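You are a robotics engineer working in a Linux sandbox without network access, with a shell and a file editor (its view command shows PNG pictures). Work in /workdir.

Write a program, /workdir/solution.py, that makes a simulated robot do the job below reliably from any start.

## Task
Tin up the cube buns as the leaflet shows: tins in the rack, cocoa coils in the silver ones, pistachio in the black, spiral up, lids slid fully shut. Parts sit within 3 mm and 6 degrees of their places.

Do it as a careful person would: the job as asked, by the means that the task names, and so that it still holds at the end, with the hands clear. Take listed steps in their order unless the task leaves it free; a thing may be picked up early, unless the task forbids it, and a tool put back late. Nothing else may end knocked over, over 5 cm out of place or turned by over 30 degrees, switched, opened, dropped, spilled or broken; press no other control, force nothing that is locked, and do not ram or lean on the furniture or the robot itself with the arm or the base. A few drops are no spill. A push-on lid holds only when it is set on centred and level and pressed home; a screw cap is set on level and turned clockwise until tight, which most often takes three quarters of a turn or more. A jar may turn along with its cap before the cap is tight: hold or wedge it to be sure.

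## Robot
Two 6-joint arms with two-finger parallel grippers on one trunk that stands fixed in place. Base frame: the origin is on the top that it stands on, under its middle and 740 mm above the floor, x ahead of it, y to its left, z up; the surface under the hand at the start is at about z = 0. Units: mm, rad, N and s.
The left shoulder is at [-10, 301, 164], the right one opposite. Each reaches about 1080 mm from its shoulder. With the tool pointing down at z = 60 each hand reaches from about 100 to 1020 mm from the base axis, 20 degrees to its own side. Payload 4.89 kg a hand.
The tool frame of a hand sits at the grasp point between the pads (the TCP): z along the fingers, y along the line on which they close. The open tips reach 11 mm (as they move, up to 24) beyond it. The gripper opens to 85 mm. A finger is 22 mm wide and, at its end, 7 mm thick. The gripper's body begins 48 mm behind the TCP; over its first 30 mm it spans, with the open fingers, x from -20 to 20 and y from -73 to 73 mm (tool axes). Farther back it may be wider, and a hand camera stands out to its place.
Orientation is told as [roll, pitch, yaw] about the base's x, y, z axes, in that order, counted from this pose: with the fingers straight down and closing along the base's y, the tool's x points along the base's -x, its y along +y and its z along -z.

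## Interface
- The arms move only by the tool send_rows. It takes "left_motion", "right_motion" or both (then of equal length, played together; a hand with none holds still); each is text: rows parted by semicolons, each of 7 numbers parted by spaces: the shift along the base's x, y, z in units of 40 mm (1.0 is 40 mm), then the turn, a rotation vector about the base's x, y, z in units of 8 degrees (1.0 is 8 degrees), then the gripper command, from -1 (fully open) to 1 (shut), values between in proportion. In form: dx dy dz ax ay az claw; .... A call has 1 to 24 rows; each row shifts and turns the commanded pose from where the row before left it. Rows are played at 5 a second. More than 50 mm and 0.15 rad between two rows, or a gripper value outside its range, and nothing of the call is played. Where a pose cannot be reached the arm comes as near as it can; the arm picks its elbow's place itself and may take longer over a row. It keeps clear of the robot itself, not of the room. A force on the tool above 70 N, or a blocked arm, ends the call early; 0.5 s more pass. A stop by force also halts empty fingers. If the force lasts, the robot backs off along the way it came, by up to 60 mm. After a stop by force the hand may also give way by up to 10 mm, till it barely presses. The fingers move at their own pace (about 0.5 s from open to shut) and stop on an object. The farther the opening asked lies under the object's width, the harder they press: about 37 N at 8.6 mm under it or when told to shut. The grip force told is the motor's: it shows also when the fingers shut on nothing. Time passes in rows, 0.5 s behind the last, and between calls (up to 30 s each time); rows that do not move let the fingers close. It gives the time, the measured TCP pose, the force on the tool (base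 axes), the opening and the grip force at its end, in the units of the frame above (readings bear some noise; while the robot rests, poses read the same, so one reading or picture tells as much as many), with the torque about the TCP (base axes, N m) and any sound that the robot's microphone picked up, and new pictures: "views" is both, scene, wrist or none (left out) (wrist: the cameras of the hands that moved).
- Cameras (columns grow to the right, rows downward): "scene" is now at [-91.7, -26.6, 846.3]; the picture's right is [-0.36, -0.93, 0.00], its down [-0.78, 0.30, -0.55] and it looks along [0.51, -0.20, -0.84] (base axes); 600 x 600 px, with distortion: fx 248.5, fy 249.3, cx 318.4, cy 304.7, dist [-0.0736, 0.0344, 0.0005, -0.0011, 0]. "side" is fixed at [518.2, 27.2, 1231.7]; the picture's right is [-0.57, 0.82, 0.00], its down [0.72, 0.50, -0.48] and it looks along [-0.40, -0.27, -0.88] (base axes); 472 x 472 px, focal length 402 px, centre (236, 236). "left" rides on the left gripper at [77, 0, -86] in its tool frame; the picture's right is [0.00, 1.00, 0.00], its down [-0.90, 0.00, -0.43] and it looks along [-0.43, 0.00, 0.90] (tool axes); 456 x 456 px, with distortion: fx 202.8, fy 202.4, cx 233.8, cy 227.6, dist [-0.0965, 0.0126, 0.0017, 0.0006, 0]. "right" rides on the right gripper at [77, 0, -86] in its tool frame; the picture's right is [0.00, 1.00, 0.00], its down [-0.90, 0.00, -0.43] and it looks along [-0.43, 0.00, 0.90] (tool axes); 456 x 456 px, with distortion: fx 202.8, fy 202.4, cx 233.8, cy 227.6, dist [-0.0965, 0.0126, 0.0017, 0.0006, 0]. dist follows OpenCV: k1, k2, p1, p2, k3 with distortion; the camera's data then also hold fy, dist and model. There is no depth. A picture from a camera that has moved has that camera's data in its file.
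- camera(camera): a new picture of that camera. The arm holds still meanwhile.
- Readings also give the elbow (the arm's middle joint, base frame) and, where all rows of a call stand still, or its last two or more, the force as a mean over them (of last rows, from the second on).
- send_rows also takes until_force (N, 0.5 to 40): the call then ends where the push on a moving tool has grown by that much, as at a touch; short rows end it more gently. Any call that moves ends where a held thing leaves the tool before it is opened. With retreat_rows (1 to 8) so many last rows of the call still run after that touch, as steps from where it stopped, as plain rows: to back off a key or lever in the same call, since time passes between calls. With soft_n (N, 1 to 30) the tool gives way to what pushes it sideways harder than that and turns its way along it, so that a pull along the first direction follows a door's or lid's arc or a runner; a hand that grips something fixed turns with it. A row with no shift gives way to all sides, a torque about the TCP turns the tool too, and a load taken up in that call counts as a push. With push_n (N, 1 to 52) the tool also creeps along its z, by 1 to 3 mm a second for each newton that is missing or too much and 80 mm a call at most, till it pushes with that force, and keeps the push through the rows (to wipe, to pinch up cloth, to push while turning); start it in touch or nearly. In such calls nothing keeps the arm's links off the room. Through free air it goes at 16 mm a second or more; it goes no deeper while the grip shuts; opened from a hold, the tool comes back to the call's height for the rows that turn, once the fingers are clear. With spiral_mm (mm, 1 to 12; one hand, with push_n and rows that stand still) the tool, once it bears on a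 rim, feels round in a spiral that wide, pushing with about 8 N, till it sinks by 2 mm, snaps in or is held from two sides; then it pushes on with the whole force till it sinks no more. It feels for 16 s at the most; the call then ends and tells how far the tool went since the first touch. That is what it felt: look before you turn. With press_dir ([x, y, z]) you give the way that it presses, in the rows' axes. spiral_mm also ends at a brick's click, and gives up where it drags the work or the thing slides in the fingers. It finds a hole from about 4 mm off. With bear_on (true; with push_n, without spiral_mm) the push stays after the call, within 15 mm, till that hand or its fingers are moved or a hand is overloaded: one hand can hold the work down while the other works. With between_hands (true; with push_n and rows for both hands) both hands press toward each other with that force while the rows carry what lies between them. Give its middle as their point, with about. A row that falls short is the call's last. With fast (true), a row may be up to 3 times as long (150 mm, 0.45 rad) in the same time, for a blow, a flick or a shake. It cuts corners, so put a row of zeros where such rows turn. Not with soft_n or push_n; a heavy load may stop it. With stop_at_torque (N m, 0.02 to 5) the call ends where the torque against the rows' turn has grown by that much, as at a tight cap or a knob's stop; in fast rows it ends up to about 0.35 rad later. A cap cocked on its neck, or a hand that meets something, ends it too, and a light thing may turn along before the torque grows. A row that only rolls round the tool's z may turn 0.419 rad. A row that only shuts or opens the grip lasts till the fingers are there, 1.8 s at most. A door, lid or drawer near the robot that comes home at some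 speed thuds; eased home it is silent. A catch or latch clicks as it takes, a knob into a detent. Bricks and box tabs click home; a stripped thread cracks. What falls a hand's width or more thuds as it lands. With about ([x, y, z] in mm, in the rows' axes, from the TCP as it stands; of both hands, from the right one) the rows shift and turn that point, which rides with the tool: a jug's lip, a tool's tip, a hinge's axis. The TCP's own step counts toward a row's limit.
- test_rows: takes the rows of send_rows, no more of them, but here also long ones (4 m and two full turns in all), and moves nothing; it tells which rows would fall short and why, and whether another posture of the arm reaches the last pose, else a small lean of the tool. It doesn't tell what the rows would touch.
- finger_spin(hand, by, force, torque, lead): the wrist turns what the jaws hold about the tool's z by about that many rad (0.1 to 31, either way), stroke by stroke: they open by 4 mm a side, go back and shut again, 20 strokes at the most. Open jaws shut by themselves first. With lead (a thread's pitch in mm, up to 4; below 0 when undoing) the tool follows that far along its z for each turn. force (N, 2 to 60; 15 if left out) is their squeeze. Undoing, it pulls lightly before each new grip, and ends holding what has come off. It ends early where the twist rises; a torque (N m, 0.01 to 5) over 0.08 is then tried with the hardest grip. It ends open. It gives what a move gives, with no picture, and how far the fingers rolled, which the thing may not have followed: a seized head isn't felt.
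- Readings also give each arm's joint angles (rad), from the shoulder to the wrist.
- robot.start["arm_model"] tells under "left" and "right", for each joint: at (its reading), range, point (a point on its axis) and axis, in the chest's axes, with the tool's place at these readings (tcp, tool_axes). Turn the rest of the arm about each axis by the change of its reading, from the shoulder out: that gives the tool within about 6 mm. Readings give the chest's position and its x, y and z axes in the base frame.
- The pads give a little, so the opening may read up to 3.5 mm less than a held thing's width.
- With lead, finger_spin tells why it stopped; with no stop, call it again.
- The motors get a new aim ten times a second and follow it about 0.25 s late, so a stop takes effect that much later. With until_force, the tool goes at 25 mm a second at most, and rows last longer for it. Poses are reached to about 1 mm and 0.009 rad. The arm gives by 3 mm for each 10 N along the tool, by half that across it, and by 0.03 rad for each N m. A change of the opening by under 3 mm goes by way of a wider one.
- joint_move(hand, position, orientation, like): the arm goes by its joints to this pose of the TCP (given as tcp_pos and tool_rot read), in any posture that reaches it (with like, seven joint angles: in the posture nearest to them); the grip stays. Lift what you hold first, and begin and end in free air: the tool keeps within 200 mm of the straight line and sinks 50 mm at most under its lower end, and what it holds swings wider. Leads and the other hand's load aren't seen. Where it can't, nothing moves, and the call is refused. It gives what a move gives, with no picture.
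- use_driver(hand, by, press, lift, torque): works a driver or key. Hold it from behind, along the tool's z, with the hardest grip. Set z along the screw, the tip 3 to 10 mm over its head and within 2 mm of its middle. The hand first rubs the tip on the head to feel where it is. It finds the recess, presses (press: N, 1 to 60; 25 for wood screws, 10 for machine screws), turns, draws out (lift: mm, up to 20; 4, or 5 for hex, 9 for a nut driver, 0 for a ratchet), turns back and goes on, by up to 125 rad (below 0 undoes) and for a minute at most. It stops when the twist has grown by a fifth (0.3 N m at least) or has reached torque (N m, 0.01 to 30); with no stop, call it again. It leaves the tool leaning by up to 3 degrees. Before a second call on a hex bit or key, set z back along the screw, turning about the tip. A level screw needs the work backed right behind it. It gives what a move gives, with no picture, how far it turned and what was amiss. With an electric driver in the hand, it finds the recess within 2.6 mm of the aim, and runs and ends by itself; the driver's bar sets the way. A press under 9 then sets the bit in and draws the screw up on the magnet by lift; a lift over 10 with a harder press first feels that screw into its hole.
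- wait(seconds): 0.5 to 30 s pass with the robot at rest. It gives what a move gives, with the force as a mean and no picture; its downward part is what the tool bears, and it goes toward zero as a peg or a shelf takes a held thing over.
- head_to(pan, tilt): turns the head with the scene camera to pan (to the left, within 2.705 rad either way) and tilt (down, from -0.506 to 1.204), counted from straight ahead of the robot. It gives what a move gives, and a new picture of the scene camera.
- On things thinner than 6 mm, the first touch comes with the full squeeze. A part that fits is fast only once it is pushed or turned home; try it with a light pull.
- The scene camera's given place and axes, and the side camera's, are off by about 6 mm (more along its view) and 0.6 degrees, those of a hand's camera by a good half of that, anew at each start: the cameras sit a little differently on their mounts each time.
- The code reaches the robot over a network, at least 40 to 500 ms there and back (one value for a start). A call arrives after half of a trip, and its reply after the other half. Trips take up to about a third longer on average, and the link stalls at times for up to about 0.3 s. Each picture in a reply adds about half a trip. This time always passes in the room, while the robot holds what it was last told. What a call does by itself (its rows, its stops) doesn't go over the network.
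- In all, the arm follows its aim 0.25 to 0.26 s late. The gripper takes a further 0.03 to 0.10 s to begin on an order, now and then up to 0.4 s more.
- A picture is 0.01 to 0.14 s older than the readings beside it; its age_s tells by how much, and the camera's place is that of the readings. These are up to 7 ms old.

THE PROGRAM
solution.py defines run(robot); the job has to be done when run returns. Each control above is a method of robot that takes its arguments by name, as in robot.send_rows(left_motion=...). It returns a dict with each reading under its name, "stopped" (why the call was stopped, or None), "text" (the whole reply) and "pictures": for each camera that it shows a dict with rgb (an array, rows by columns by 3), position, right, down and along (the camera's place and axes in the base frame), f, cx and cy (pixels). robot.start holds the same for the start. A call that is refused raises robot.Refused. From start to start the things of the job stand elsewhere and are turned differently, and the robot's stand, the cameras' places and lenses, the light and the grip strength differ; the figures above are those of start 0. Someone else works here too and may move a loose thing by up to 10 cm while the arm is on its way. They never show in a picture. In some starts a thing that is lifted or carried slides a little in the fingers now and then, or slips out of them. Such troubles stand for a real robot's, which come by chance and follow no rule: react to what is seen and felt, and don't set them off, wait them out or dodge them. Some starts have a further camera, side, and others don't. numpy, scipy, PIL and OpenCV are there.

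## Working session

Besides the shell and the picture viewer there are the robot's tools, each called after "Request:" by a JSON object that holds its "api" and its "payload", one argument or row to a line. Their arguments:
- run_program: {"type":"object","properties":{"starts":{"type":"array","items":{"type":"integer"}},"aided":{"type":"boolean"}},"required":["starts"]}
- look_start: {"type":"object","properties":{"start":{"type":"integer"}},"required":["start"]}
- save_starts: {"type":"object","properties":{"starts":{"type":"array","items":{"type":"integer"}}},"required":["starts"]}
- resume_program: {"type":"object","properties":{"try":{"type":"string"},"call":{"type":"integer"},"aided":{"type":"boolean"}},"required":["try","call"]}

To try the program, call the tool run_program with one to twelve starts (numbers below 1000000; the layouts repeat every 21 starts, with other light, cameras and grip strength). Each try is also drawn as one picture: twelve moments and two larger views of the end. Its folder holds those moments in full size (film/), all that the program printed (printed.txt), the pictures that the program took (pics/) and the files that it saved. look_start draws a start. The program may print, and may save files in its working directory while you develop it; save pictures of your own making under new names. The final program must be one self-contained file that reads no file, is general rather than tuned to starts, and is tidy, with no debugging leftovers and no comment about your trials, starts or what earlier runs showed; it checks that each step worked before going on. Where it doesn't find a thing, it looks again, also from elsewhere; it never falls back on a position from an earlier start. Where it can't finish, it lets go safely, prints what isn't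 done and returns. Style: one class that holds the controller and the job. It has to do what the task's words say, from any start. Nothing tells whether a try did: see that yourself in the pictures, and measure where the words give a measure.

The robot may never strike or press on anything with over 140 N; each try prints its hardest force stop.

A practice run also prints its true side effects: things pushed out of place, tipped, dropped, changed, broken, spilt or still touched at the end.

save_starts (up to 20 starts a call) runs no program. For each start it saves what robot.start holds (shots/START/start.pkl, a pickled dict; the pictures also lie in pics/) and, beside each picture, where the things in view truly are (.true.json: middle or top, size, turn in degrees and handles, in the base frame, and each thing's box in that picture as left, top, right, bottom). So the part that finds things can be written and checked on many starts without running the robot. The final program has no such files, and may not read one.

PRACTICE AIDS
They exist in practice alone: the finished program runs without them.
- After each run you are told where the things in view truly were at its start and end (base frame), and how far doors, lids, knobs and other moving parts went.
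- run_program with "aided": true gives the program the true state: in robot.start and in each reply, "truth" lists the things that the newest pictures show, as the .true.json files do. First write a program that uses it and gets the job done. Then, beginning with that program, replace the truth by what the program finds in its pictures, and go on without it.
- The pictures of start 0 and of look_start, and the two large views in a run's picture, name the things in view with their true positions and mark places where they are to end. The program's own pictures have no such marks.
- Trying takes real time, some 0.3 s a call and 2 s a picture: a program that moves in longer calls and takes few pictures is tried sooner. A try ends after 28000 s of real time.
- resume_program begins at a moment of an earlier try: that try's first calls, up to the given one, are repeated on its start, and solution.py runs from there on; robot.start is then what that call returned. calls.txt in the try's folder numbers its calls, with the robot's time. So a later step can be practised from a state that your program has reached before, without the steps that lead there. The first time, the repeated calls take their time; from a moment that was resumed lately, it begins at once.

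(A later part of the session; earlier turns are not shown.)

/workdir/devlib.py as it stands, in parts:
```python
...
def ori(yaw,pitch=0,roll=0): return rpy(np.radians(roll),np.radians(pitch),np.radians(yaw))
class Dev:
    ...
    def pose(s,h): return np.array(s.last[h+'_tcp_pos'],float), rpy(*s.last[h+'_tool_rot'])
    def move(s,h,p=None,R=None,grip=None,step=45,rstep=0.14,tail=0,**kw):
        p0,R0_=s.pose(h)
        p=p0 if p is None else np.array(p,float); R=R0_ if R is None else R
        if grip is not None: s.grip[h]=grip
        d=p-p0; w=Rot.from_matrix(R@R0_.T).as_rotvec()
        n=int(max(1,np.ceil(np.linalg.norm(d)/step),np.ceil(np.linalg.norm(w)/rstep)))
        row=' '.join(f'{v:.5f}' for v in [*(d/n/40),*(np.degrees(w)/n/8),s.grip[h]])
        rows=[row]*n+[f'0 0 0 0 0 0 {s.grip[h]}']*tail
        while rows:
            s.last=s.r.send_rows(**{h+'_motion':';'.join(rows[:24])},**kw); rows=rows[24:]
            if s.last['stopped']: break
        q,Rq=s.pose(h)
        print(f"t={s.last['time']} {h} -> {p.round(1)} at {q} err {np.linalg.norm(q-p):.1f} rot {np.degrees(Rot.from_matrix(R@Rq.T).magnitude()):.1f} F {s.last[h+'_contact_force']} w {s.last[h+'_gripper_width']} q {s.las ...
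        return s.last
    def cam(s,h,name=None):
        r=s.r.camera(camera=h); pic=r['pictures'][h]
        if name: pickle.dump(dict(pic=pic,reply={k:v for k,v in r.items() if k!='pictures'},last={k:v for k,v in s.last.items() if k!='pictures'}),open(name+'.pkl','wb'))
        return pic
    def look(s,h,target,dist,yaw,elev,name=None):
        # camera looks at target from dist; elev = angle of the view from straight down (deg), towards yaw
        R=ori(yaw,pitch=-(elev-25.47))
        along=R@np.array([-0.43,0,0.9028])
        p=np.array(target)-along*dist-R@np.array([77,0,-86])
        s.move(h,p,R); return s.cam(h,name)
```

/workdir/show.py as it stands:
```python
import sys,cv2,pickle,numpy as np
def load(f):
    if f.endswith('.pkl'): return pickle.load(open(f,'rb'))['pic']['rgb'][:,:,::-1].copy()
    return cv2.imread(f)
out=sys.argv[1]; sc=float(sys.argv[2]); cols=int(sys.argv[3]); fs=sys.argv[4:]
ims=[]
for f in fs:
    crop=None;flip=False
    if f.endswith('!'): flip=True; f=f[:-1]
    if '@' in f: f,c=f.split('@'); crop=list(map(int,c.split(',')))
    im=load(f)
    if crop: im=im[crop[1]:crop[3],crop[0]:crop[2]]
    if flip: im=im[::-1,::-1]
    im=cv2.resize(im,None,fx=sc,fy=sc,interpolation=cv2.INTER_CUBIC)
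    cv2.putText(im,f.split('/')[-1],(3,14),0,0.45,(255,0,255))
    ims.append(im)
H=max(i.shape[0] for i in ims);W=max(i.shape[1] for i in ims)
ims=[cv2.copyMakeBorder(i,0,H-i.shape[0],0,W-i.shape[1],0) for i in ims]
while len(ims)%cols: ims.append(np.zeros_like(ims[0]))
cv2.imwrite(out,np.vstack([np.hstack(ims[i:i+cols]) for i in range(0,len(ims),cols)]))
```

View /workdir/v.png

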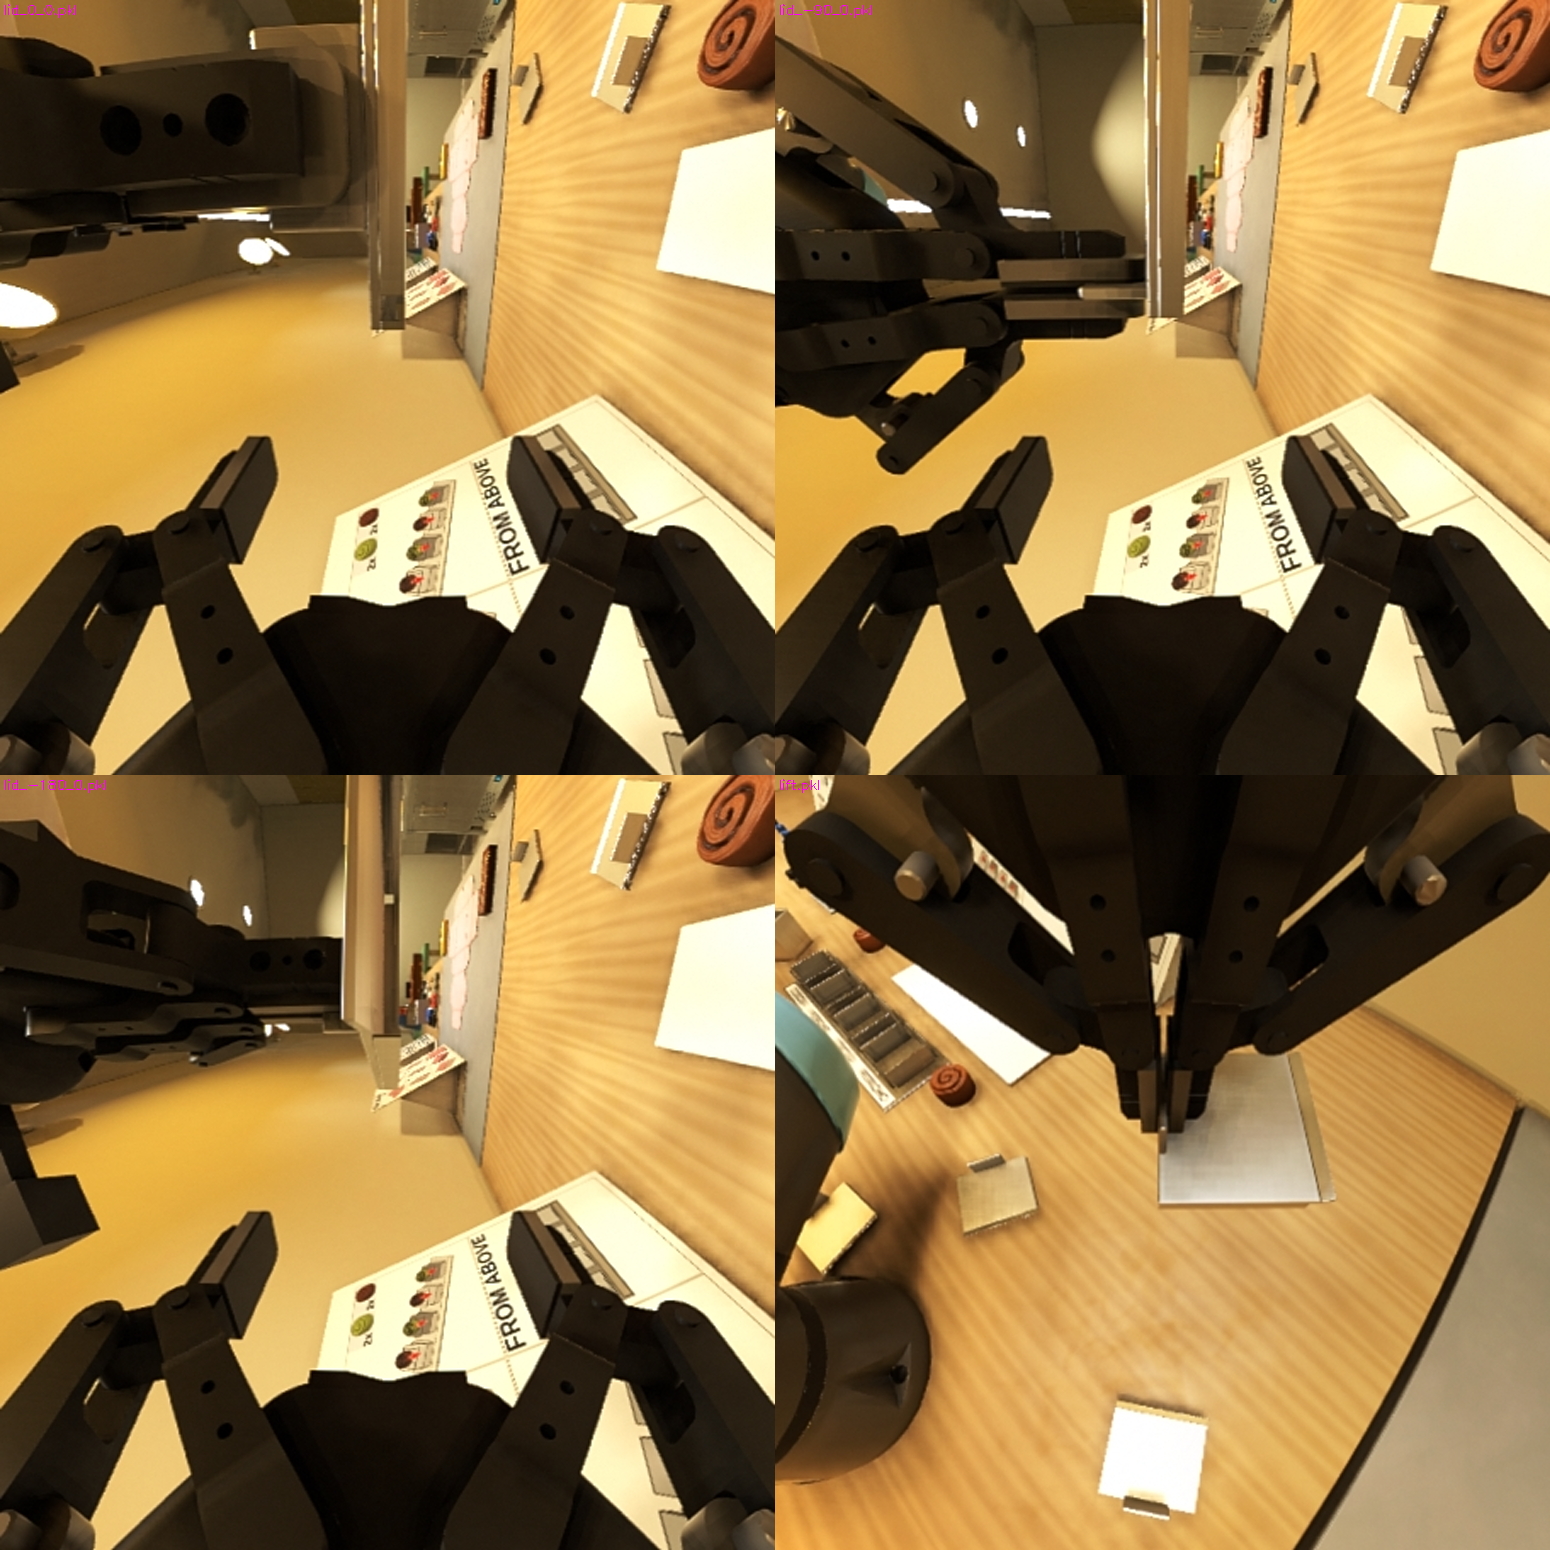

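```bash
cd /workdir; python3 - <<'E'
s=open('devlib.py').read()
s=s.replace("s.n=0\n","s.n=0; s.cmd={h:s.pose(h) for h in s.grip}\n")
s=s.replace("p0,R0_=s.pose(h)\n","p0,R0_=s.cmd[h]\n")
s=s.replace("        q,Rq=s.pose(h)\n","        q,Rq=s.pose(h)\n        s.cmd[h]=(q,Rq) if s.last['stopped'] else (p,R)\n")
s=s.replace("err {np.linalg.norm(q-p):.1f}","err {(q-p).round(1)}")
s=s.replace("F {s.last[h+'_contact_force']}","F {s.last[h+'_contact_force']} M {s.last[h+'_moment']}")
open('devlib.py','w').write(s)
E
cat > solution.py <<'E'
import sys; sys.path.insert(0,'/workdir')
from devlib import *
def run(robot):
    d=Dev(robot)
    h='right'
    a=np.radians(-138); tab=np.array([342,-553])+np.array([np.sin(a),-np.cos(a)])*30.5
    d.move(h,[*tab,80],ori(42),grip=0.5)
    d.move(h,[*tab,36],ori(42),step=10,tail=2)
    d.move(h,grip=1,tail=3)
    d.move(h,[*tab,400])
    L=np.array([380,-150,400.])
    d.move('left',[450,0,400],ori(0))
    d.move('left',[450,0,400],ori(0,roll=-90))
    for yaw in (0,-90,-150):
        a=np.radians(yaw+180)   # lid yaw
        tabp=L[:2]+np.array([np.sin(a),-np.cos(a)])*30.5
        d.move(h,[*tabp,L[2]+32],ori(yaw))
        for dz in (0,-25,-60):
            d.move('left',L+[70,20,dz],ori(0,roll=-90+dz/3),tail=1); d.cam('left',f'lid_{yaw}_{dz}')
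        d.move('left',L+[70,90,0],ori(0,roll=-90))
    d.move('left',[450,0,400],ori(0))
    d.move(h,[*tab,400],ori(42))
    d.move(h,[*tab,36],ori(42),tail=1)
    d.move(h,grip=0.5,tail=2)
    d.move(h,[*tab,400],grip=-1)
    # tin
    d.move('left',[489,193,150],ori(-11))
    d.move('left',[489,193,60],ori(-11+90),step=10) if 0 else None
    d.move('left',[489,193,150],ori(79))
    d.move('left',[489,193,55],ori(79),step=10,tail=1); d.cam('left','tinpre')
    d.move('left',grip=1,tail=3); d.cam('left','tingrasp')
    d.move('left',[489,193,400],ori(79))
    L=np.array([380,100,400.])
    d.move(h,[450,-100,400],ori(0))
    d.move(h,[450,-100,400],ori(0,roll=90))
    for yaw in (90,45,0):
        d.move('left',L,ori(yaw))
        for dz in (0,-25):
            d.move(h,L+[70,-20,dz],ori(0,roll=90),tail=1); d.cam(h,f'tin_{yaw}_{dz}')
        d.move(h,L+[70,-90,0],ori(0,roll=90))
E
```

```text
(no output)
```

Request:
{"api": "run_program", "payload": {
  "starts": [0]
}}

```text
start 0: the program ran to its end; ended at 78 s after 62 calls; force stops 0; side effects: cube tin2 is still touched; picture: runs/006_start0/film.png
truly, at the start (base frame, mm): tin rack middle [260.0, -34.0, 15.0], turned -89.0 degrees; cube tin middle [255.0, 247.0, 28.0], turned 37.0 degrees; cocoa dough coil middle [292.0, -258.0, 14.0], turned -11.0 degrees; sliding lid middle [115.0, -301.0, 13.0], turned -171.0 degrees; cube tin middle [139.0, 164.0, 28.0], turned 101.0 degrees; pistachio dough coil middle [440.0, -49.0, 14.0], turned -109.0 degrees; sliding lid middle [198.0, -641.0, 13.0], turned -59.0 degrees; cube tin middle [489.0, 193.0, 28.0], turned -101.0 degrees; cocoa dough coil middle [360.0, 122.0, 14.0], turned -55.0 degrees; sliding lid middle [342.0, -553.0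, 13.0], turned -138.0 degrees; cube tin middle [94.0, -135.0, 28.0], turned 167.0 degrees; pistachio dough coil middle [467.0, 75.0, 14.0], turned -133.0 degrees; sliding lid middle [248.0, -395.0, 13.0], turned 153.0 degrees; leaflet middle [626.0, -123.0, 133.0], turned -88.0 degrees; brownie pack middle [146.0, -885.0, 9.0], turned -4.0 degrees; pastry board middle [376.0, -150.0, 4.0], turned -90.0 degrees
truly, at the end (base frame, mm): tin rack middle [260.0, -34.0, 15.0], turned -89.0 degrees; cube tin middle [255.0, 247.0, 28.0], turned 37.0 degrees; cocoa dough coil middle [292.0, -258.0, 14.0], turned -11.0 degrees; sliding lid middle [115.0, -301.0, 13.0], turned -171.0 degrees; cube tin middle [139.0, 164.0, 28.0], turned 101.0 degrees; pistachio dough coil middle [440.0, -49.0, 14.0], turned -109.0 degrees; sliding lid middle [198.0, -641.0, 13.0], turned -59.0 degrees; cube tin middle [381.0, 99.0, 368.0], turned -180.0 degrees; cocoa dough coil middle [360.0, 122.0, 14.0], turned -55.0 degrees; sliding lid middle [378.0, -173.0, 21.0], turned 18.0 degrees; cube tin middle [94.0, -135.0, 28.0], turned 167.0 degrees; pistachio dough coil middle [467.0, 75.0, 14.0], turned -133.0 degrees; sliding lid middle [248.0, -395.0, 13.0], turned 153.0 degrees; leaflet middle [626.0, -123.0, 133.0], turned -88.0 degrees; pastry board middle [376.0, -150.0, 4.0], turned -90.0 degrees
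6, -0.2] M [-0.02, -0.02, -0.03] w 85.0 q [-0.485, -0.199, 0.0, 1.908, 0.12, 0.485, 1.236] stop None
t=63.0 left -> [380. 100. 400.] at [379.5  99.3 400.3] err [-0.5 -0.7  0.3] rot 0.3 F [0.5, 0.3, -1.9] M [0.0, 0.05, -0.01] w 55.8 q [0.485, -0.133, 0.0, 1.557, 1.426, 1.567, 2.051] stop None
t=64.8 right -> [450.  80. 400.] at [389.8 -19.8 430.2] err [-60.2 -99.8  30.2] rot 161.7 F [0.1, 0.1, -0.2] M [0.01, -0.03, 0.02] w 85.0 q [0.072, -0.12, 0.0, 1.836, 0.185, -0.068, 1.292] stop None
t=65.9 right -> [450.  80. 375.] at [388.3 -20.2 405.5] err [ -61.7 -100.2   30.5] rot 161.7 F [-0.4, 0.4, 0.2] M [-0.02, 0.03, 0.03] w 85.0 q [0.072, -0.113, 0.0, 1.894, 0.253, -0.068, 1.295] stop None
t=67.3 right -> [450.  10. 400.] at [390.3 -92.3 429.9] err [ -59.7 -102.3   29.9] rot 161.7 F [-1.1, 1.2, 0.7] M [0.0, -0.01, 0.02] w 85.0 q [-0.15, -0.175, 0.0, 1.881, 0.126, 0.15, 1.241] stop None
t=69.1 left -> [380. 100. 400.] at [380.7  99.5 400.6] err [ 0.7 -0.5  0.6] rot 0.2 F [-0.1, -0.8, -0.3] M [0.01, 0.01, 0.0] w 55.8 q [0.483, -0.129, 0.0, 1.553, 1.422, 1.567, 1.269] stop None
t=70.4 right -> [450.  80. 400.] at [390.3 -45.  429.5] err [ -59.7 -125.    29.5] rot 161.5 F [0.5, 0.0, -0.3] M [0.01, 0.0, -0.01] w 85.0 q [-0.003, -0.073, 0.0, 1.803, -0.096, 0.009, 0.993] stop None
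t=71.6 right -> [450.  80. 375.] at [390.6 -44.8 405.5] err [ -59.4 -124.8   30.5] rot 161.5 F [-0.2, 0.0, -0.5] M [-0.05, -0.03, -0.01] w 85.0 q [-0.003, -0.054, 0.0, 1.848, -0.059, 0.009, 0.963] stop None
t=72.7 right -> [450.  10. 400.] at [ 390.9 -114.4  430.1] err [ -59.1 -124.4   30.1] rot 161.5 F [-0.5, 0.2, 0.0] M [-0.03, -0.02, 0.0] w 85.0 q [-0.218, -0.185, 0.0, 1.888, 0.127, 0.222, 1.243] stop None
t=74.5 left -> [380. 100. 400.] at [380.8  99.2 400. ] err [ 0.8 -0.8  0. ] rot 0.2 F [-0.4, -0.4, -0.7] M [-0.01, 0.01, 0.01] w 55.8 q [0.485, -0.127, 0.0, 1.553, 1.424, 1.571, 0.483] stop None
t=75.7 right -> [450.  80. 400.] at [390.5 -43.8 430. ] err [ -59.5 -123.8   30. ] rot 161.5 F [0.3, 0.0, 0.3] M [0.03, 0.02, 0.03] w 85.0 q [0.0, -0.12, 0.0, 1.836, 0.094, 0.005, 1.199] stop None
t=76.7 right -> [450.  80. 375.] at [390.6 -44.2 405. ] err [ -59.4 -124.2   30. ] rot 161.5 F [0.6, -0.2, -0.4] M [0.0, 0.02, 0.01] w 85.0 q [0.0, -0.099, 0.0, 1.883, 0.12, 0.005, 1.155] stop None
t=77.8 right -> [450.  10. 400.] at [ 390.6 -114.4  429.6] err [ -59.4 -124.4   29.6] rot 161.5 F [-0.6, 0.4, 0.0] M [-0.01, -0.07, 0.03] w 85.0 q [-0.22, -0.187, 0.0, 1.892, 0.129, 0.222, 1.243] stop None
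```

```bash
cd /workdir; R=runs/006_start0; cut -c1-330 $R/printed.txt | head -36; python3 show.py v.png 1.15 3 $R/lid_0_{0,-25,-60}.pkl $R/lid_-90_{0,-25,-60}.pkl $R/lid_-150_{0,-25,-60}.pkl
```

```text
t=2.0 right -> [ 321.6 -530.3   80. ] at [ 320.3 -529.1   79.8] err [-1.3  1.2 -0.2] rot 0.4 F [-0.1, -0.2, -0.2] M [0.01, 0.01, -0.03] w 20.5 q [-0.888, -0.401, 0.0, 2.609, 2.21, 1.576, -1.616] stop None
t=4.0 right -> [ 321.6 -530.3   36. ] at [ 320.8 -530.2   36.1] err [-0.8  0.1  0.1] rot 0.2 F [-0.4, 0.0, 0.2] M [0.0, 0.01, -0.01] w 20.5 q [-0.89, -0.25, 0.0, 2.683, 2.433, 1.573, -1.627] stop None
t=5.5 right -> [ 321.6 -530.3   36. ] at [ 320.7 -530.2   36. ] err [-0.9  0.1  0. ] rot 0.2 F [0.6, 0.1, -0.1] M [-0.01, 0.0, 0.03] w 2.8 q [-0.892, -0.25, 0.0, 2.684, 2.433, 1.573, -1.627] stop None
t=7.9 right -> [ 321.6 -530.3  400. ] at [ 320.5 -530.3  400.3] err [-1.1  0.   0.3] rot 0.2 F [0.0, -0.9, 0.0] M [0.03, -0.01, -0.01] w 2.8 q [-0.892, -0.557, 0.0, 1.824, 1.267, 1.573, -1.628] stop None
t=9.3 left -> [450.   0. 400.] at [450.    0.9 400.1] err [0.  0.9 0.1] rot 0.2 F [-0.3, 0.2, 0.0] M [0.02, 0.0, 0.02] w 84.9 q [0.585, 0.161, 0.0, 1.26, 1.424, 1.571, 0.586] stop None
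t=12.7 left -> [450.   0. 400.] at [4.498e+02 1.000e-01 4.000e+02] err [-0.2  0.1  0. ] rot 0.2 F [-0.3, 0.0, 0.6] M [0.0, 0.02, 0.01] w 84.9 q [0.11, 0.291, 0.0, 2.042, 3.896, 0.11, 1.562] stop None
t=15.3 right -> [ 380.  -119.5  432. ] at [ 379.9 -119.   430.9] err [-0.1  0.5 -1.1] rot 0.1 F [-0.1, 0.0, -1.0] M [0.04, -0.01, -0.03] w 2.8 q [0.445, -0.15, 0.0, 1.492, 1.342, 1.571, 0.447] stop None
t=16.7 left -> [ 450. -130.  400.] at [ 449.8 -130.3  399.9] err [-0.2 -0.3 -0.1] rot 0.2 F [0.4, -0.5, -0.1] M [0.0, 0.01, -0.02] w 84.9 q [0.396, 0.428, 0.0, 1.834, 3.831, 0.394, 1.567] stop None
t=17.9 left -> [ 450. -130.  375.] at [ 450.2 -130.7  374.9] err [ 0.2 -0.7 -0.1] rot 0.2 F [-0.5, 0.9, 0.6] M [-0.02, 0.0, 0.02] w 84.9 q [0.401, 0.583, 0.0, 1.758, 4.271, 0.428, 1.902] stop None
t=19.3 left -> [ 450. -130.  340.] at [ 449.4 -129.1  340. ] err [-0.6  0.9  0. ] rot 0.3 F [-0.5, 0.1, 0.1] M [0.01, 0.01, -0.01] w 84.9 q [0.421, 0.754, 0.0, 1.653, 4.707, 0.539, 2.22] stop None
t=20.5 left -> [450. -60. 400.] at [449.4 -59.  400. ] err [-0.6  1.   0. ] rot 0.4 F [-1.1, 0.5, -0.4] M [0.0, 0.03, -0.02] w 84.9 q [0.248, 0.358, 0.0, 1.951, 3.899, 0.243, 1.588] stop None
t=23.5 right -> [ 410.5 -150.   432. ] at [ 408.9 -149.4  431.9] err [-1.6  0.6 -0.1] rot 0.1 F [0.7, 1.2, 0.1] M [0.01, 0.04, 0.01] w 2.8 q [0.353, -0.143, 0.0, 1.485, 1.342, 1.573, 1.923] stop None
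t=24.7 left -> [ 450. -130.  400.] at [ 449.9 -129.8  400.5] err [-0.1  0.2  0.5] rot 0.3 F [0.1, 0.9, 0.0] M [0.03, -0.02, 0.02] w 84.9 q [0.394, 0.431, 0.0, 1.833, 3.841, 0.393, 1.576] stop None
t=25.9 left -> [ 450. -130.  375.] at [ 449.9 -130.2  375.1] err [-0.1 -0.2  0.1] rot 0.3 F [-0.4, 0.8, 0.0] M [-0.01, -0.02, -0.02] w 84.9 q [0.401, 0.578, 0.0, 1.765, 4.262, 0.429, 1.888] stop None
t=27.2 left -> [ 450. -130.  340.] at [ 449.8 -130.3  340.3] err [-0.2 -0.3  0.3] rot 0.2 F [0.7, 0.2, 0.2] M [0.01, 0.01, 0.03] w 84.9 q [0.424, 0.754, 0.0, 1.653, 4.698, 0.541, 2.213] stop None
t=28.4 left -> [450. -60. 400.] at [450.3 -60.3 400.8] err [ 0.3 -0.3  0.8] rot 0.3 F [0.5, -0.6, -0.1] M [0.0, -0.03, -0.01] w 84.9 q [0.25, 0.358, 0.0, 1.946, 3.89, 0.246, 1.585] stop None
t=30.6 right -> [ 395.2 -176.4  432. ] at [ 394.2 -175.3  431.5] err [-1.1  1.1 -0.5] rot 0.1 F [0.9, 0.4, -0.2] M [-0.02, 0.03, -0.02] w 2.8 q [0.304, -0.211, 0.0, 1.539, 1.33, 1.573, 2.922] stop None
t=31.8 left -> [ 450. -130.  400.] at [ 450.7 -130.5  400.9] err [ 0.7 -0.5  0.9] rot 0.1 F [0.0, 0.1, 0.0] M [0.0, 0.01, -0.02] w 84.9 q [0.394, 0.431, 0.0, 1.829, 3.838, 0.394, 1.576] stop None
t=33.0 left -> [ 450. -130.  375.] at [ 450.1 -130.7  375. ] err [ 0.1 -0.7  0. ] rot 0.2 F [0.3, -0.9, -0.2] M [0.02, 0.01, -0.02] w 84.9 q [0.401, 0.583, 0.0, 1.756, 4.273, 0.428, 1.901] stop None
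t=34.4 left -> [ 450. -130.  340.] at [ 450.1 -130.6  340.1] err [ 0.1 -0.6  0.1] rot 0.2 F [-0.8, -0.1, -0.4] M [-0.02, -0.04, 0.0] w 84.9 q [0.424, 0.756, 0.0, 1.648, 4.7, 0.539, 2.22] stop None
t=35.8 left -> [450. -60. 400.] at [450.  -60.7 401.4] err [ 0.  -0.7  1.4] rot 0.1 F [-0.5, 0.0, 0.4] M [0.05, 0.0, 0.04] w 84.9 q [0.251, 0.353, 0.0, 1.95, 3.878, 0.248, 1.576] stop None
t=38.9 left -> [450.   0. 400.] at [ 4.502e+02 -1.000e-01  4.000e+02] err [ 0.2 -0.1  0. ] rot 0.3 F [0.7, -0.1, -1.3] M [0.02, -0.03, 0.03] w 84.9 q [0.588, 0.164, 0.0, 1.257, 1.422, 1.574, 0.583] stop None
t=39.8 right -> [ 321.6 -530.3  400. ] at [ 389.3 -202.1  429.4] err [ 67.7 328.2  29.4] rot 156.4 F [0.8, 0.5, -1.0] M [-0.02, 0.02, 0.0] w 2.8 q [0.237, -0.258, 0.0, 1.581, 1.321, 1.569, 3.058] stop None
t=42.4 right -> [ 321.6 -530.3   36. ] at [ 387.9 -201.9   67.2] err [ 66.3 328.4  31.2] rot 156.5 F [0.3, 0.2, -0.9] M [0.01, 0.03, 0.03] w 2.8 q [0.239, -0.01, 0.0, 2.377, 2.367, 1.569, 3.058] stop None
t=43.8 right -> [ 321.6 -530.3   36. ] at [ 387.9 -201.9   67.2] err [ 66.3 328.4  31.2] rot 156.5 F [-0.2, 0.6, 0.1] M [-0.03, 0.03, -0.03] w 20.8 q [0.239, -0.01, 0.0, 2.377, 2.367, 1.569, 3.058] stop None
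t=46.1 right -> [ 321.6 -530.3  400. ] at [ 388.9 -202.1  429.2] err [ 67.3 328.2  29.2] rot 156.4 F [0.2, -0.1, -0.1] M [0.03, 0.04, 0.0] w 85.0 q [0.237, -0.264, 0.0, 1.587, 1.328, 1.569, 3.056] stop None
t=48.3 left -> [489. 193. 150.] at [489.5 192.3 150.5] err [ 0.5 -0.7  0.5] rot 0.3 F [0.3, 0.3, 0.3] M [0.0, 0.01, 0.01] w 84.9 q [0.206, 0.065, 0.0, 2.03, 2.094, 1.566, 0.012] stop None
t=51.2 left -> [489. 193. 150.] at [489.6 192.  150.3] err [ 0.6 -1.   0.3] rot 0.2 F [0.4, -0.1, -0.6] M [-0.01, 0.01, -0.01] w 84.9 q [0.209, 0.066, 0.0, 2.026, 2.093, 1.571, 1.59] stop None
t=54.0 left -> [489. 193.  55.] at [489.1 193.1  55.5] err [0.1 0.1 0.5] rot 0.0 F [0.1, 0.8, -0.9] M [0.0, 0.01, 0.01] w 84.9 q [0.206, 0.222, 0.0, 2.149, 2.368, 1.571, 1.585] stop None
t=55.7 left -> [489. 193.  55.] at [489.1 193.1  55.9] err [0.1 0.1 0.9] rot 0.0 F [0.3, 0.2, 2.9] M [-0.01, 0.01, -0.01] w 55.8 q [0.208, 0.22, 0.0, 2.147, 2.367, 1.571, 1.585] stop None
t=57.9 left -> [489. 193. 400.] at [488.4 192.2 401.9] err [-0.6 -0.8  1.9] rot 0.0 F [-0.1, 0.4, -1.1] M [0.01, -0.02, -0.02] w 55.8 q [0.209, -0.051, 0.0, 1.48, 1.428, 1.571, 1.587] stop None
t=58.7 right -> [ 450. -100.  400.] at [ 390.  -199.9  428.7] err [-60.  -99.9  28.7] rot 161.5 F [0.3, 0.0, -0.2] M [0.0, 0.0, 0.0] w 85.0 q [0.243, -0.257, 0.0, 1.581, 1.328, 1.569, 3.061] stop None
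t=61.6 right -> [ 450. -100.  400.] at [ 390.5 -200.7  429.1] err [ -59.5 -100.7   29.1] rot 161.6 F [-0.8, 0.6, -0.2] M [-0.02, -0.02, -0.03] w 85.0 q [-0.485, -0.199, 0.0, 1.908, 0.12, 0.485, 1.236] stop None
t=63.0 left -> [380. 100. 400.] at [379.5  99.3 400.3] err [-0.5 -0.7  0.3] rot 0.3 F [0.5, 0.3, -1.9] M [0.0, 0.05, -0.01] w 55.8 q [0.485, -0.133, 0.0, 1.557, 1.426, 1.567, 2.051] stop None
t=64.8 right -> [450.  80. 400.] at [389.8 -19.8 430.2] err [-60.2 -99.8  30.2] rot 161.7 F [0.1, 0.1, -0.2] M [0.01, -0.03, 0.02] w 85.0 q [0.072, -0.12, 0.0, 1.836, 0.185, -0.068, 1.292] stop None
t=65.9 right -> [450.  80. 375.] at [388.3 -20.2 405.5] err [ -61.7 -100.2   30.5] rot 161.7 F [-0.4, 0.4, 0.2] M [-0.02, 0.03, 0.03] w 85.0 q [0.072, -0.113, 0.0, 1.894, 0.253, -0.068, 1.295] stop None
```

View /workdir/v.png

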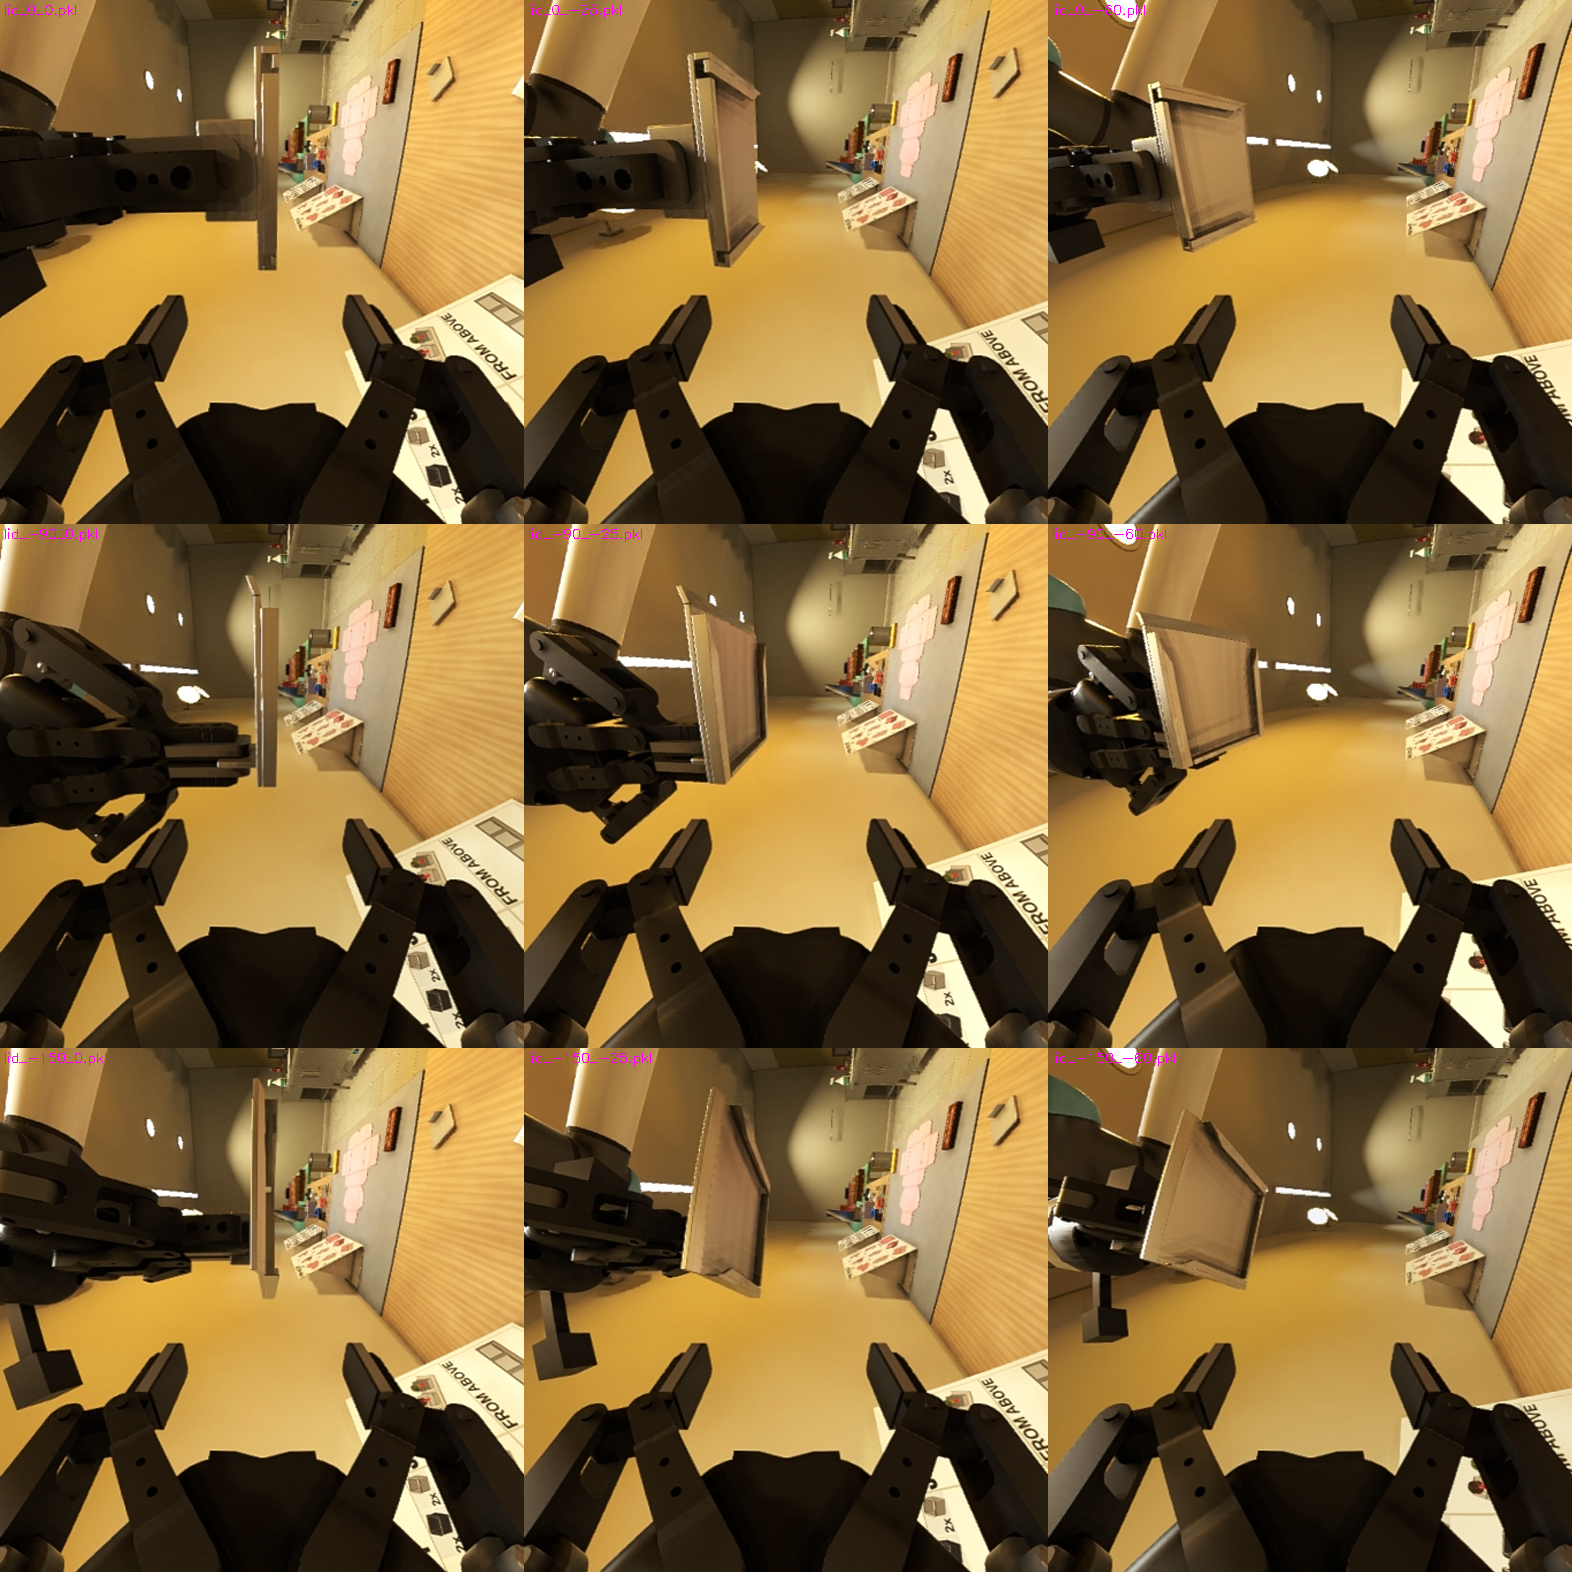

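```bash
cd /workdir; R=runs/006_start0; python3 - <<'E'
import pickle,cv2,numpy as np
R='/workdir/runs/006_start0/'
out=[]
for n in ['lid_0_0','lid_-90_0','lid_0_-25','lid_-90_-25','lid_-150_-25','lid_-90_-60']:
    p=pickle.load(open(R+n+'.pkl','rb'))['pic']
    im=p['rgb'][:,:,::-1]
    x0={'lid_0_0':170,'lid_-90_0':170,'lid_0_-25':120,'lid_-90_-25':120,'lid_-150_-25':120,'lid_-90_-60':75}[n]
    c=im[20:250,x0:x0+120]
    c=np.rot90(c,-1)
    c=(255*(c/255.)**0.65).astype(np.uint8)
    out.append(cv2.resize(c,None,fx=3.5,fy=3.5,interpolation=cv2.INTER_CUBIC))
cv2.imwrite('/workdir/v.png',np.vstack([np.hstack(out[i:i+2]) for i in (0,2,4)]))
E
```

```text
(no output)
```

View /workdir/v.png

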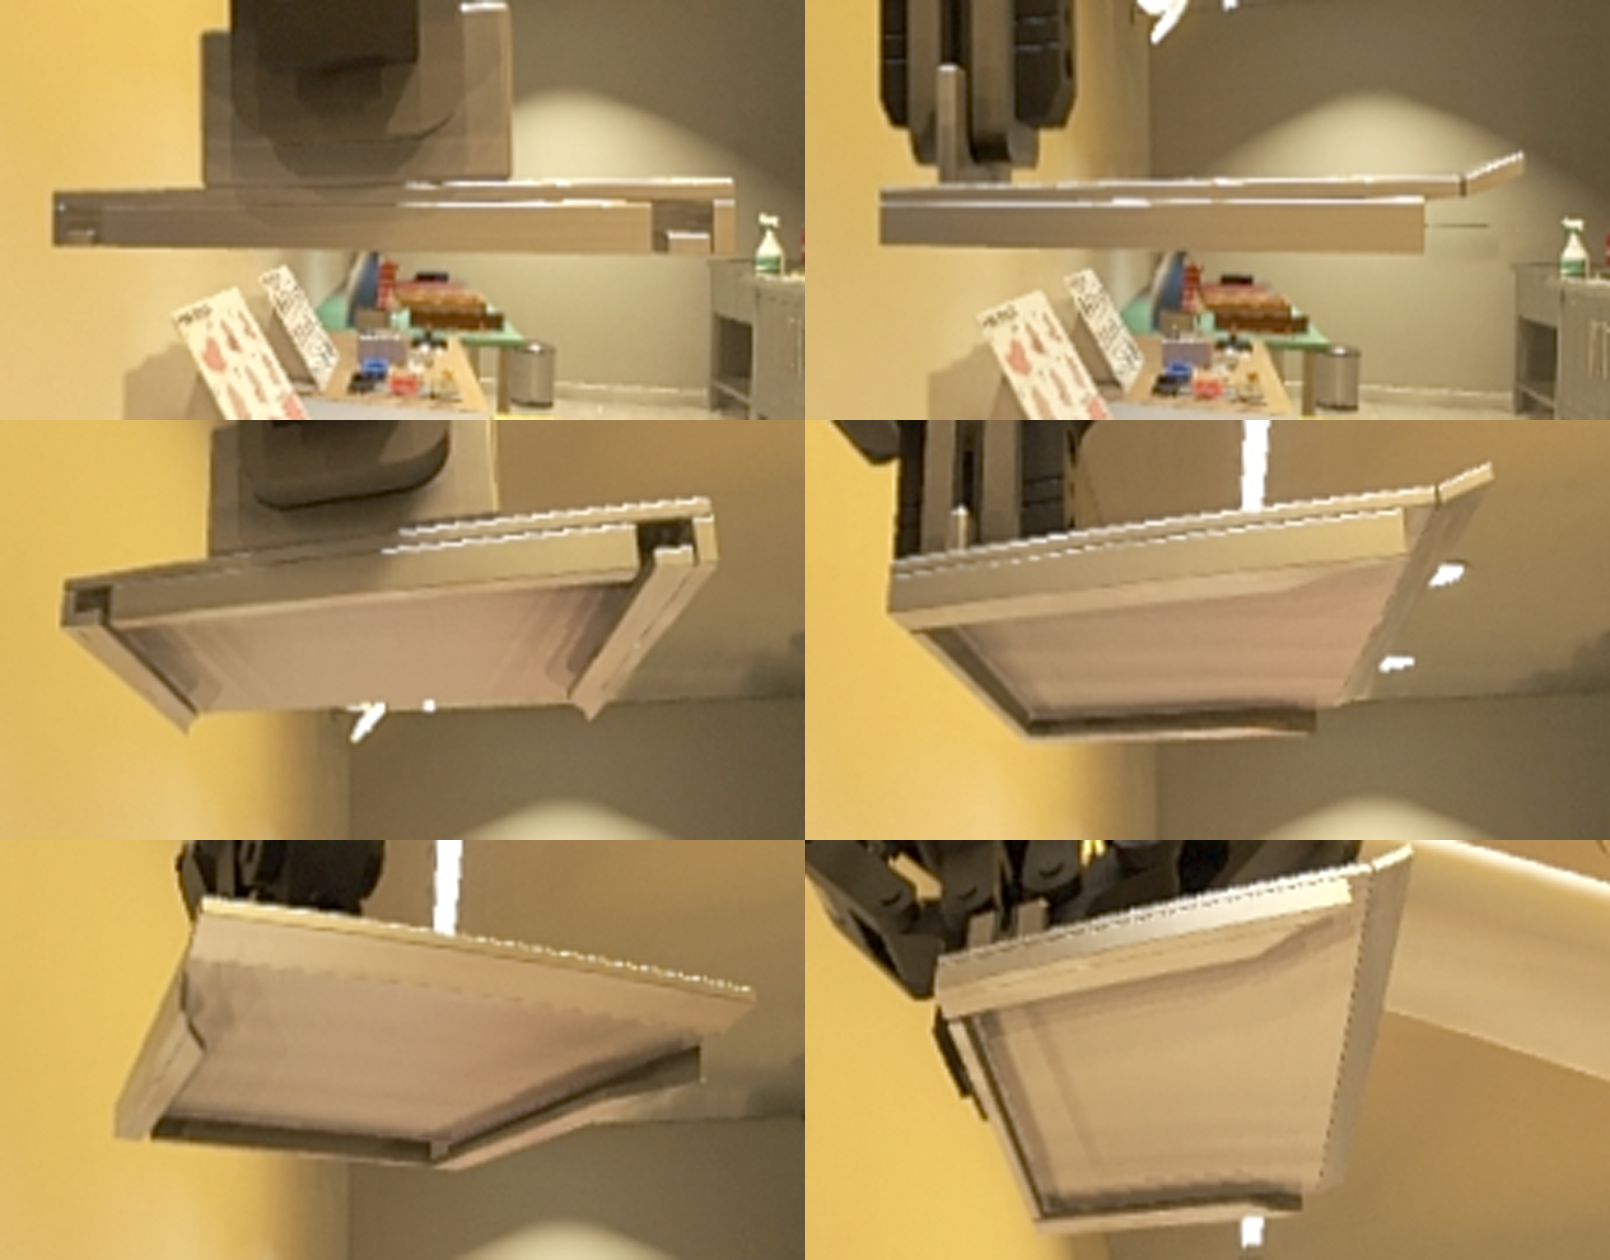

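```bash
cd /workdir; cat > solution.py <<'E'
import sys; sys.path.insert(0,'/workdir')
from devlib import *
def run(robot):
    d=Dev(robot)
    h='left'
    def t(h,rows):
        r=robot.test_rows(**{h+'_motion':rows}); print('TEST',rows,'\n',{k:v for k,v in r.items() if k!='pictures'})
    t('left','-3 0 0 0 0 0 -1')
    t('left','-3 0 0 0 0 0 -1; -8.5 8 0 0 0 0 -1; 0 0 -7 0 0 0 -1')
    t('left','-13 0.7 0 0 0 0 -1; 0 0 -7 0 0 0 -1')
    t('left','0 0 0 0 0 20 -1; 0 0 0 0 0 -20 -1; 0 0 0 0 0 -20 -1; 0 0 0 0 0 -10 -1')
    t('left','-5 -16 0 0 0 0 -1')
    d.move(h,[400,-30,320],ori(0))
    i=0
    for yaw,elev,dist,y in [(0,10,260,-34),(0,25,170,60),(0,45,190,10),(0,0,170,-80),(80,20,200,-34),(90,0,170,60),(140,25,200,-34),(0,20,300,-34),(-80,20,200,-34),(-90,40,180,-120),(-150,25,200,-34)]:
        d.look(h,[260,y,15],dist,yaw,elev,f'rack{i}'); i+=1
    d.move(h,[400,100,320],ori(0))
    i=0
    for yaw,elev,dist in [(-11,0,150),(-11,45,150),(-50,30,150),(-101,10,150),(-101,45,150),(0,25,250),(79,25,150)]:
        d.look(h,[489,193,50],dist,yaw,elev,f'tin{i}'); i+=1
    d.move(h,[400,100,320],ori(0))
    i=0
    for yaw,elev,dist in [(0,0,170),(0,45,170),(80,30,170),(-80,30,170)]:
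        d.look(h,[360,122,28],dist,yaw,elev,f'coil{i}'); i+=1
    d.move(h,[400,100,320],ori(0))
    r=robot.send_rows(left_motion=';'.join(['-0.8 0.8 0 0 0 0 -1']*14)); print(r['text'],r['stopped'])
    r=robot.send_rows(left_motion=';'.join(['0.8 -0.8 0 0 0 0 -1']*3)); print(r['text'],r['stopped'])
E
```

```text
(no output)
```

Request:
{"api": "run_program", "payload": {
  "starts": [0]
}}

```text
start 0: the program ran to its end; ended at 66 s after 55 calls; force stops 0; side effects: none; picture: runs/007_start0/film.png
truly, at the start (base frame, mm): tin rack middle [260.0, -34.0, 15.0], turned -89.0 degrees; cube tin middle [255.0, 247.0, 28.0], turned 37.0 degrees; cocoa dough coil middle [292.0, -258.0, 14.0], turned -11.0 degrees; sliding lid middle [115.0, -301.0, 13.0], turned -171.0 degrees; cube tin middle [139.0, 164.0, 28.0], turned 101.0 degrees; pistachio dough coil middle [440.0, -49.0, 14.0], turned -109.0 degrees; sliding lid middle [198.0, -641.0, 13.0], turned -59.0 degrees; cube tin middle [489.0, 193.0, 28.0], turned -101.0 degrees; cocoa dough coil middle [360.0, 122.0, 14.0], turned -55.0 degrees; sliding lid middle [342.0, -553.0, 13.0], turned -138.0 degrees; cube tin middle [94.0, -135.0, 28.0], turned 167.0 degrees; pistachio dough coil middle [467.0, 75.0, 14.0], turned -133.0 degrees; sliding lid middle [248.0, -395.0, 13.0], turned 153.0 degrees; leaflet middle [626.0, -123.0, 133.0], turned -88.0 degrees; brownie pack middle [146.0, -885.0, 9.0], turned -4.0 degrees; pastry board middle [376.0, -150.0, 4.0], turned -90.0 degrees
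truly, at the end (base frame, mm): tin rack middle [260.0, -34.0, 15.0], turned -89.0 degrees; cube tin middle [255.0, 247.0, 28.0], turned 37.0 degrees; cocoa dough coil middle [292.0, -258.0, 14.0], turned -11.0 degrees; sliding lid middle [115.0, -301.0, 13.0], turned -171.0 degrees; cube tin middle [139.0, 164.0, 28.0], turned 101.0 degrees; pistachio dough coil middle [440.0, -49.0, 14.0], turned -109.0 degrees; sliding lid middle [198.0, -641.0, 13.0], turned -59.0 degrees; cube tin middle [489.0, 193.0, 28.0], turned -101.0 degrees; cocoa dough coil middle [360.0, 122.0, 14.0], turned -55.0 degrees; sliding lid middle [342.0, -553.0, 13.0], turned -138.0 degrees; cube tin middle [94.0, -135.0, 28.0], turned 167.0 degrees; pistachio dough coil middle [467.0, 75.0, 14.0], turned -133.0 degrees; sliding lid middle [248.0, -395.0, 13.0], turned 153.0 degrees; brownie pack middle [146.0, -885.0, 9.0], turned -4.0 degrees; docker handle middle [264.0, 376.0, 12.0], turned -87.0 degrees; docker frame middle [406.0, 372.0, 24.0], turned -180.0 degrees
2.9] at [342.1 152.2  83.9] err [ 1.  30.2 -9. ] rot 13.0 F [0.0, -0.6, -0.4] M [0.0, -0.01, 0.02] w 84.9 q [0.52, -0.072, 0.0, 2.473, 2.597, 1.745, 0.309] stop None
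t=53.6 left -> [359.7 120.6  95.6] at [360.4 150.8  86.6] err [ 0.7 30.2 -9. ] rot 12.7 F [-0.1, 0.5, 0.3] M [0.01, 0.0, 0.03] w 84.9 q [0.38, -0.014, 0.0, 2.293, 2.229, 1.552, 1.58] stop None
t=58.2 left -> [359.7 123.4  95.6] at [360.  152.2  86.8] err [ 0.3 28.8 -8.8] rot 12.9 F [-0.6, -0.2, 0.1] M [-0.01, -0.01, 0.01] w 84.9 q [0.41, -0.04, 0.0, 2.349, 2.347, 1.604, -1.185] stop None
t=60.9 left -> [400. 100. 320.] at [400.  129.4 310. ] err [  0.   29.4 -10. ] rot 12.7 F [-0.4, -0.2, -0.4] M [0.02, 0.01, 0.04] w 84.9 q [0.41, -0.093, 0.0, 1.73, 1.539, 1.585, 0.211] stop None
time: 63.3
left_tcp_pos: [158.6, 371.1, 310.0]
left_tool_rot: [0.035, 0.094, -0.2]
left_contact_force: [-0.8, 0.1, 0.7]
left_moment: [0.01, -0.01, 0.0]
left_gripper_width: 84.9
left_grip_force: 0.0
left_joint angles: [-1.044, -1.229, 0.0, 2.128, 0.902, 1.672, -1.248]
left_elbow: [-135.5, 71.3, 307.7]
left hand out of reach, approached as far as the arm can: row 8 (row 8: the arm can't take that pose from this posture; short by 19.0 mm and 0.0 rad)
right_tcp_pos: [272.0, -756.0, 254.5]
right_tool_rot: [0.0, 0.0, 0.0]
right_contact_force: [0.2, -0.8, -0.4]
right_moment: [0.05, -0.04, -0.05]
right_gripper_width: 85.2
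right_grip_force: 0.1
right_joint angles: [-1.353, -0.264, 0.0, 2.033, 1.772, 1.571, -1.353]
right_elbow: [40.3, -312.2, 574.3]
left joints allow a turn about the tool's z of: [1.92, 0.0]
chest position: [0.2, -0.1, 164.0]
chest axes: [[1.0, -0.0001, 0.0], [0.0001, 1.0, 0.0], [0.0, 0.0, 1.0]]
head pan, tilt: [-0.37, 0.993] None
time: 65.7
left_tcp_pos: [253.1, 276.8, 310.5]
left_tool_rot: [0.035, 0.094, -0.2]
left_contact_force: [0.4, -0.1, -0.6]
left_moment: [0.03, 0.0, -0.03]
left_gripper_width: 84.9
left_grip_force: 0.0
left_joint angles: [0.098, -0.656, 0.0, 2.073, 1.328, 1.614, -0.101]
left_elbow: [-198.4, 437.8, 501.5]
right_tcp_pos: [272.1, -755.6, 254.7]
right_tool_rot: [0.0, 0.0, 0.0]
right_contact_force: [-0.3, 0.2, 0.4]
right_moment: [0.0, 0.01, 0.0]
right_gripper_width: 85.2
right_grip_force: 0.0
right_joint angles: [-1.351, -0.264, 0.0, 2.033, 1.77, 1.571, -1.353]
right_elbow: [40.3, -312.2, 574.3]
left joints allow a turn about the tool's z of: [2.967, -3.142]
chest position: [-0.0, -0.1, 164.0]
chest axes: [[1.0, 0.0, 0.0], [0.0, 1.0, 0.0], [0.0, 0.0, 1.0]]
head pan, tilt: [-0.37, 0.993] None
```

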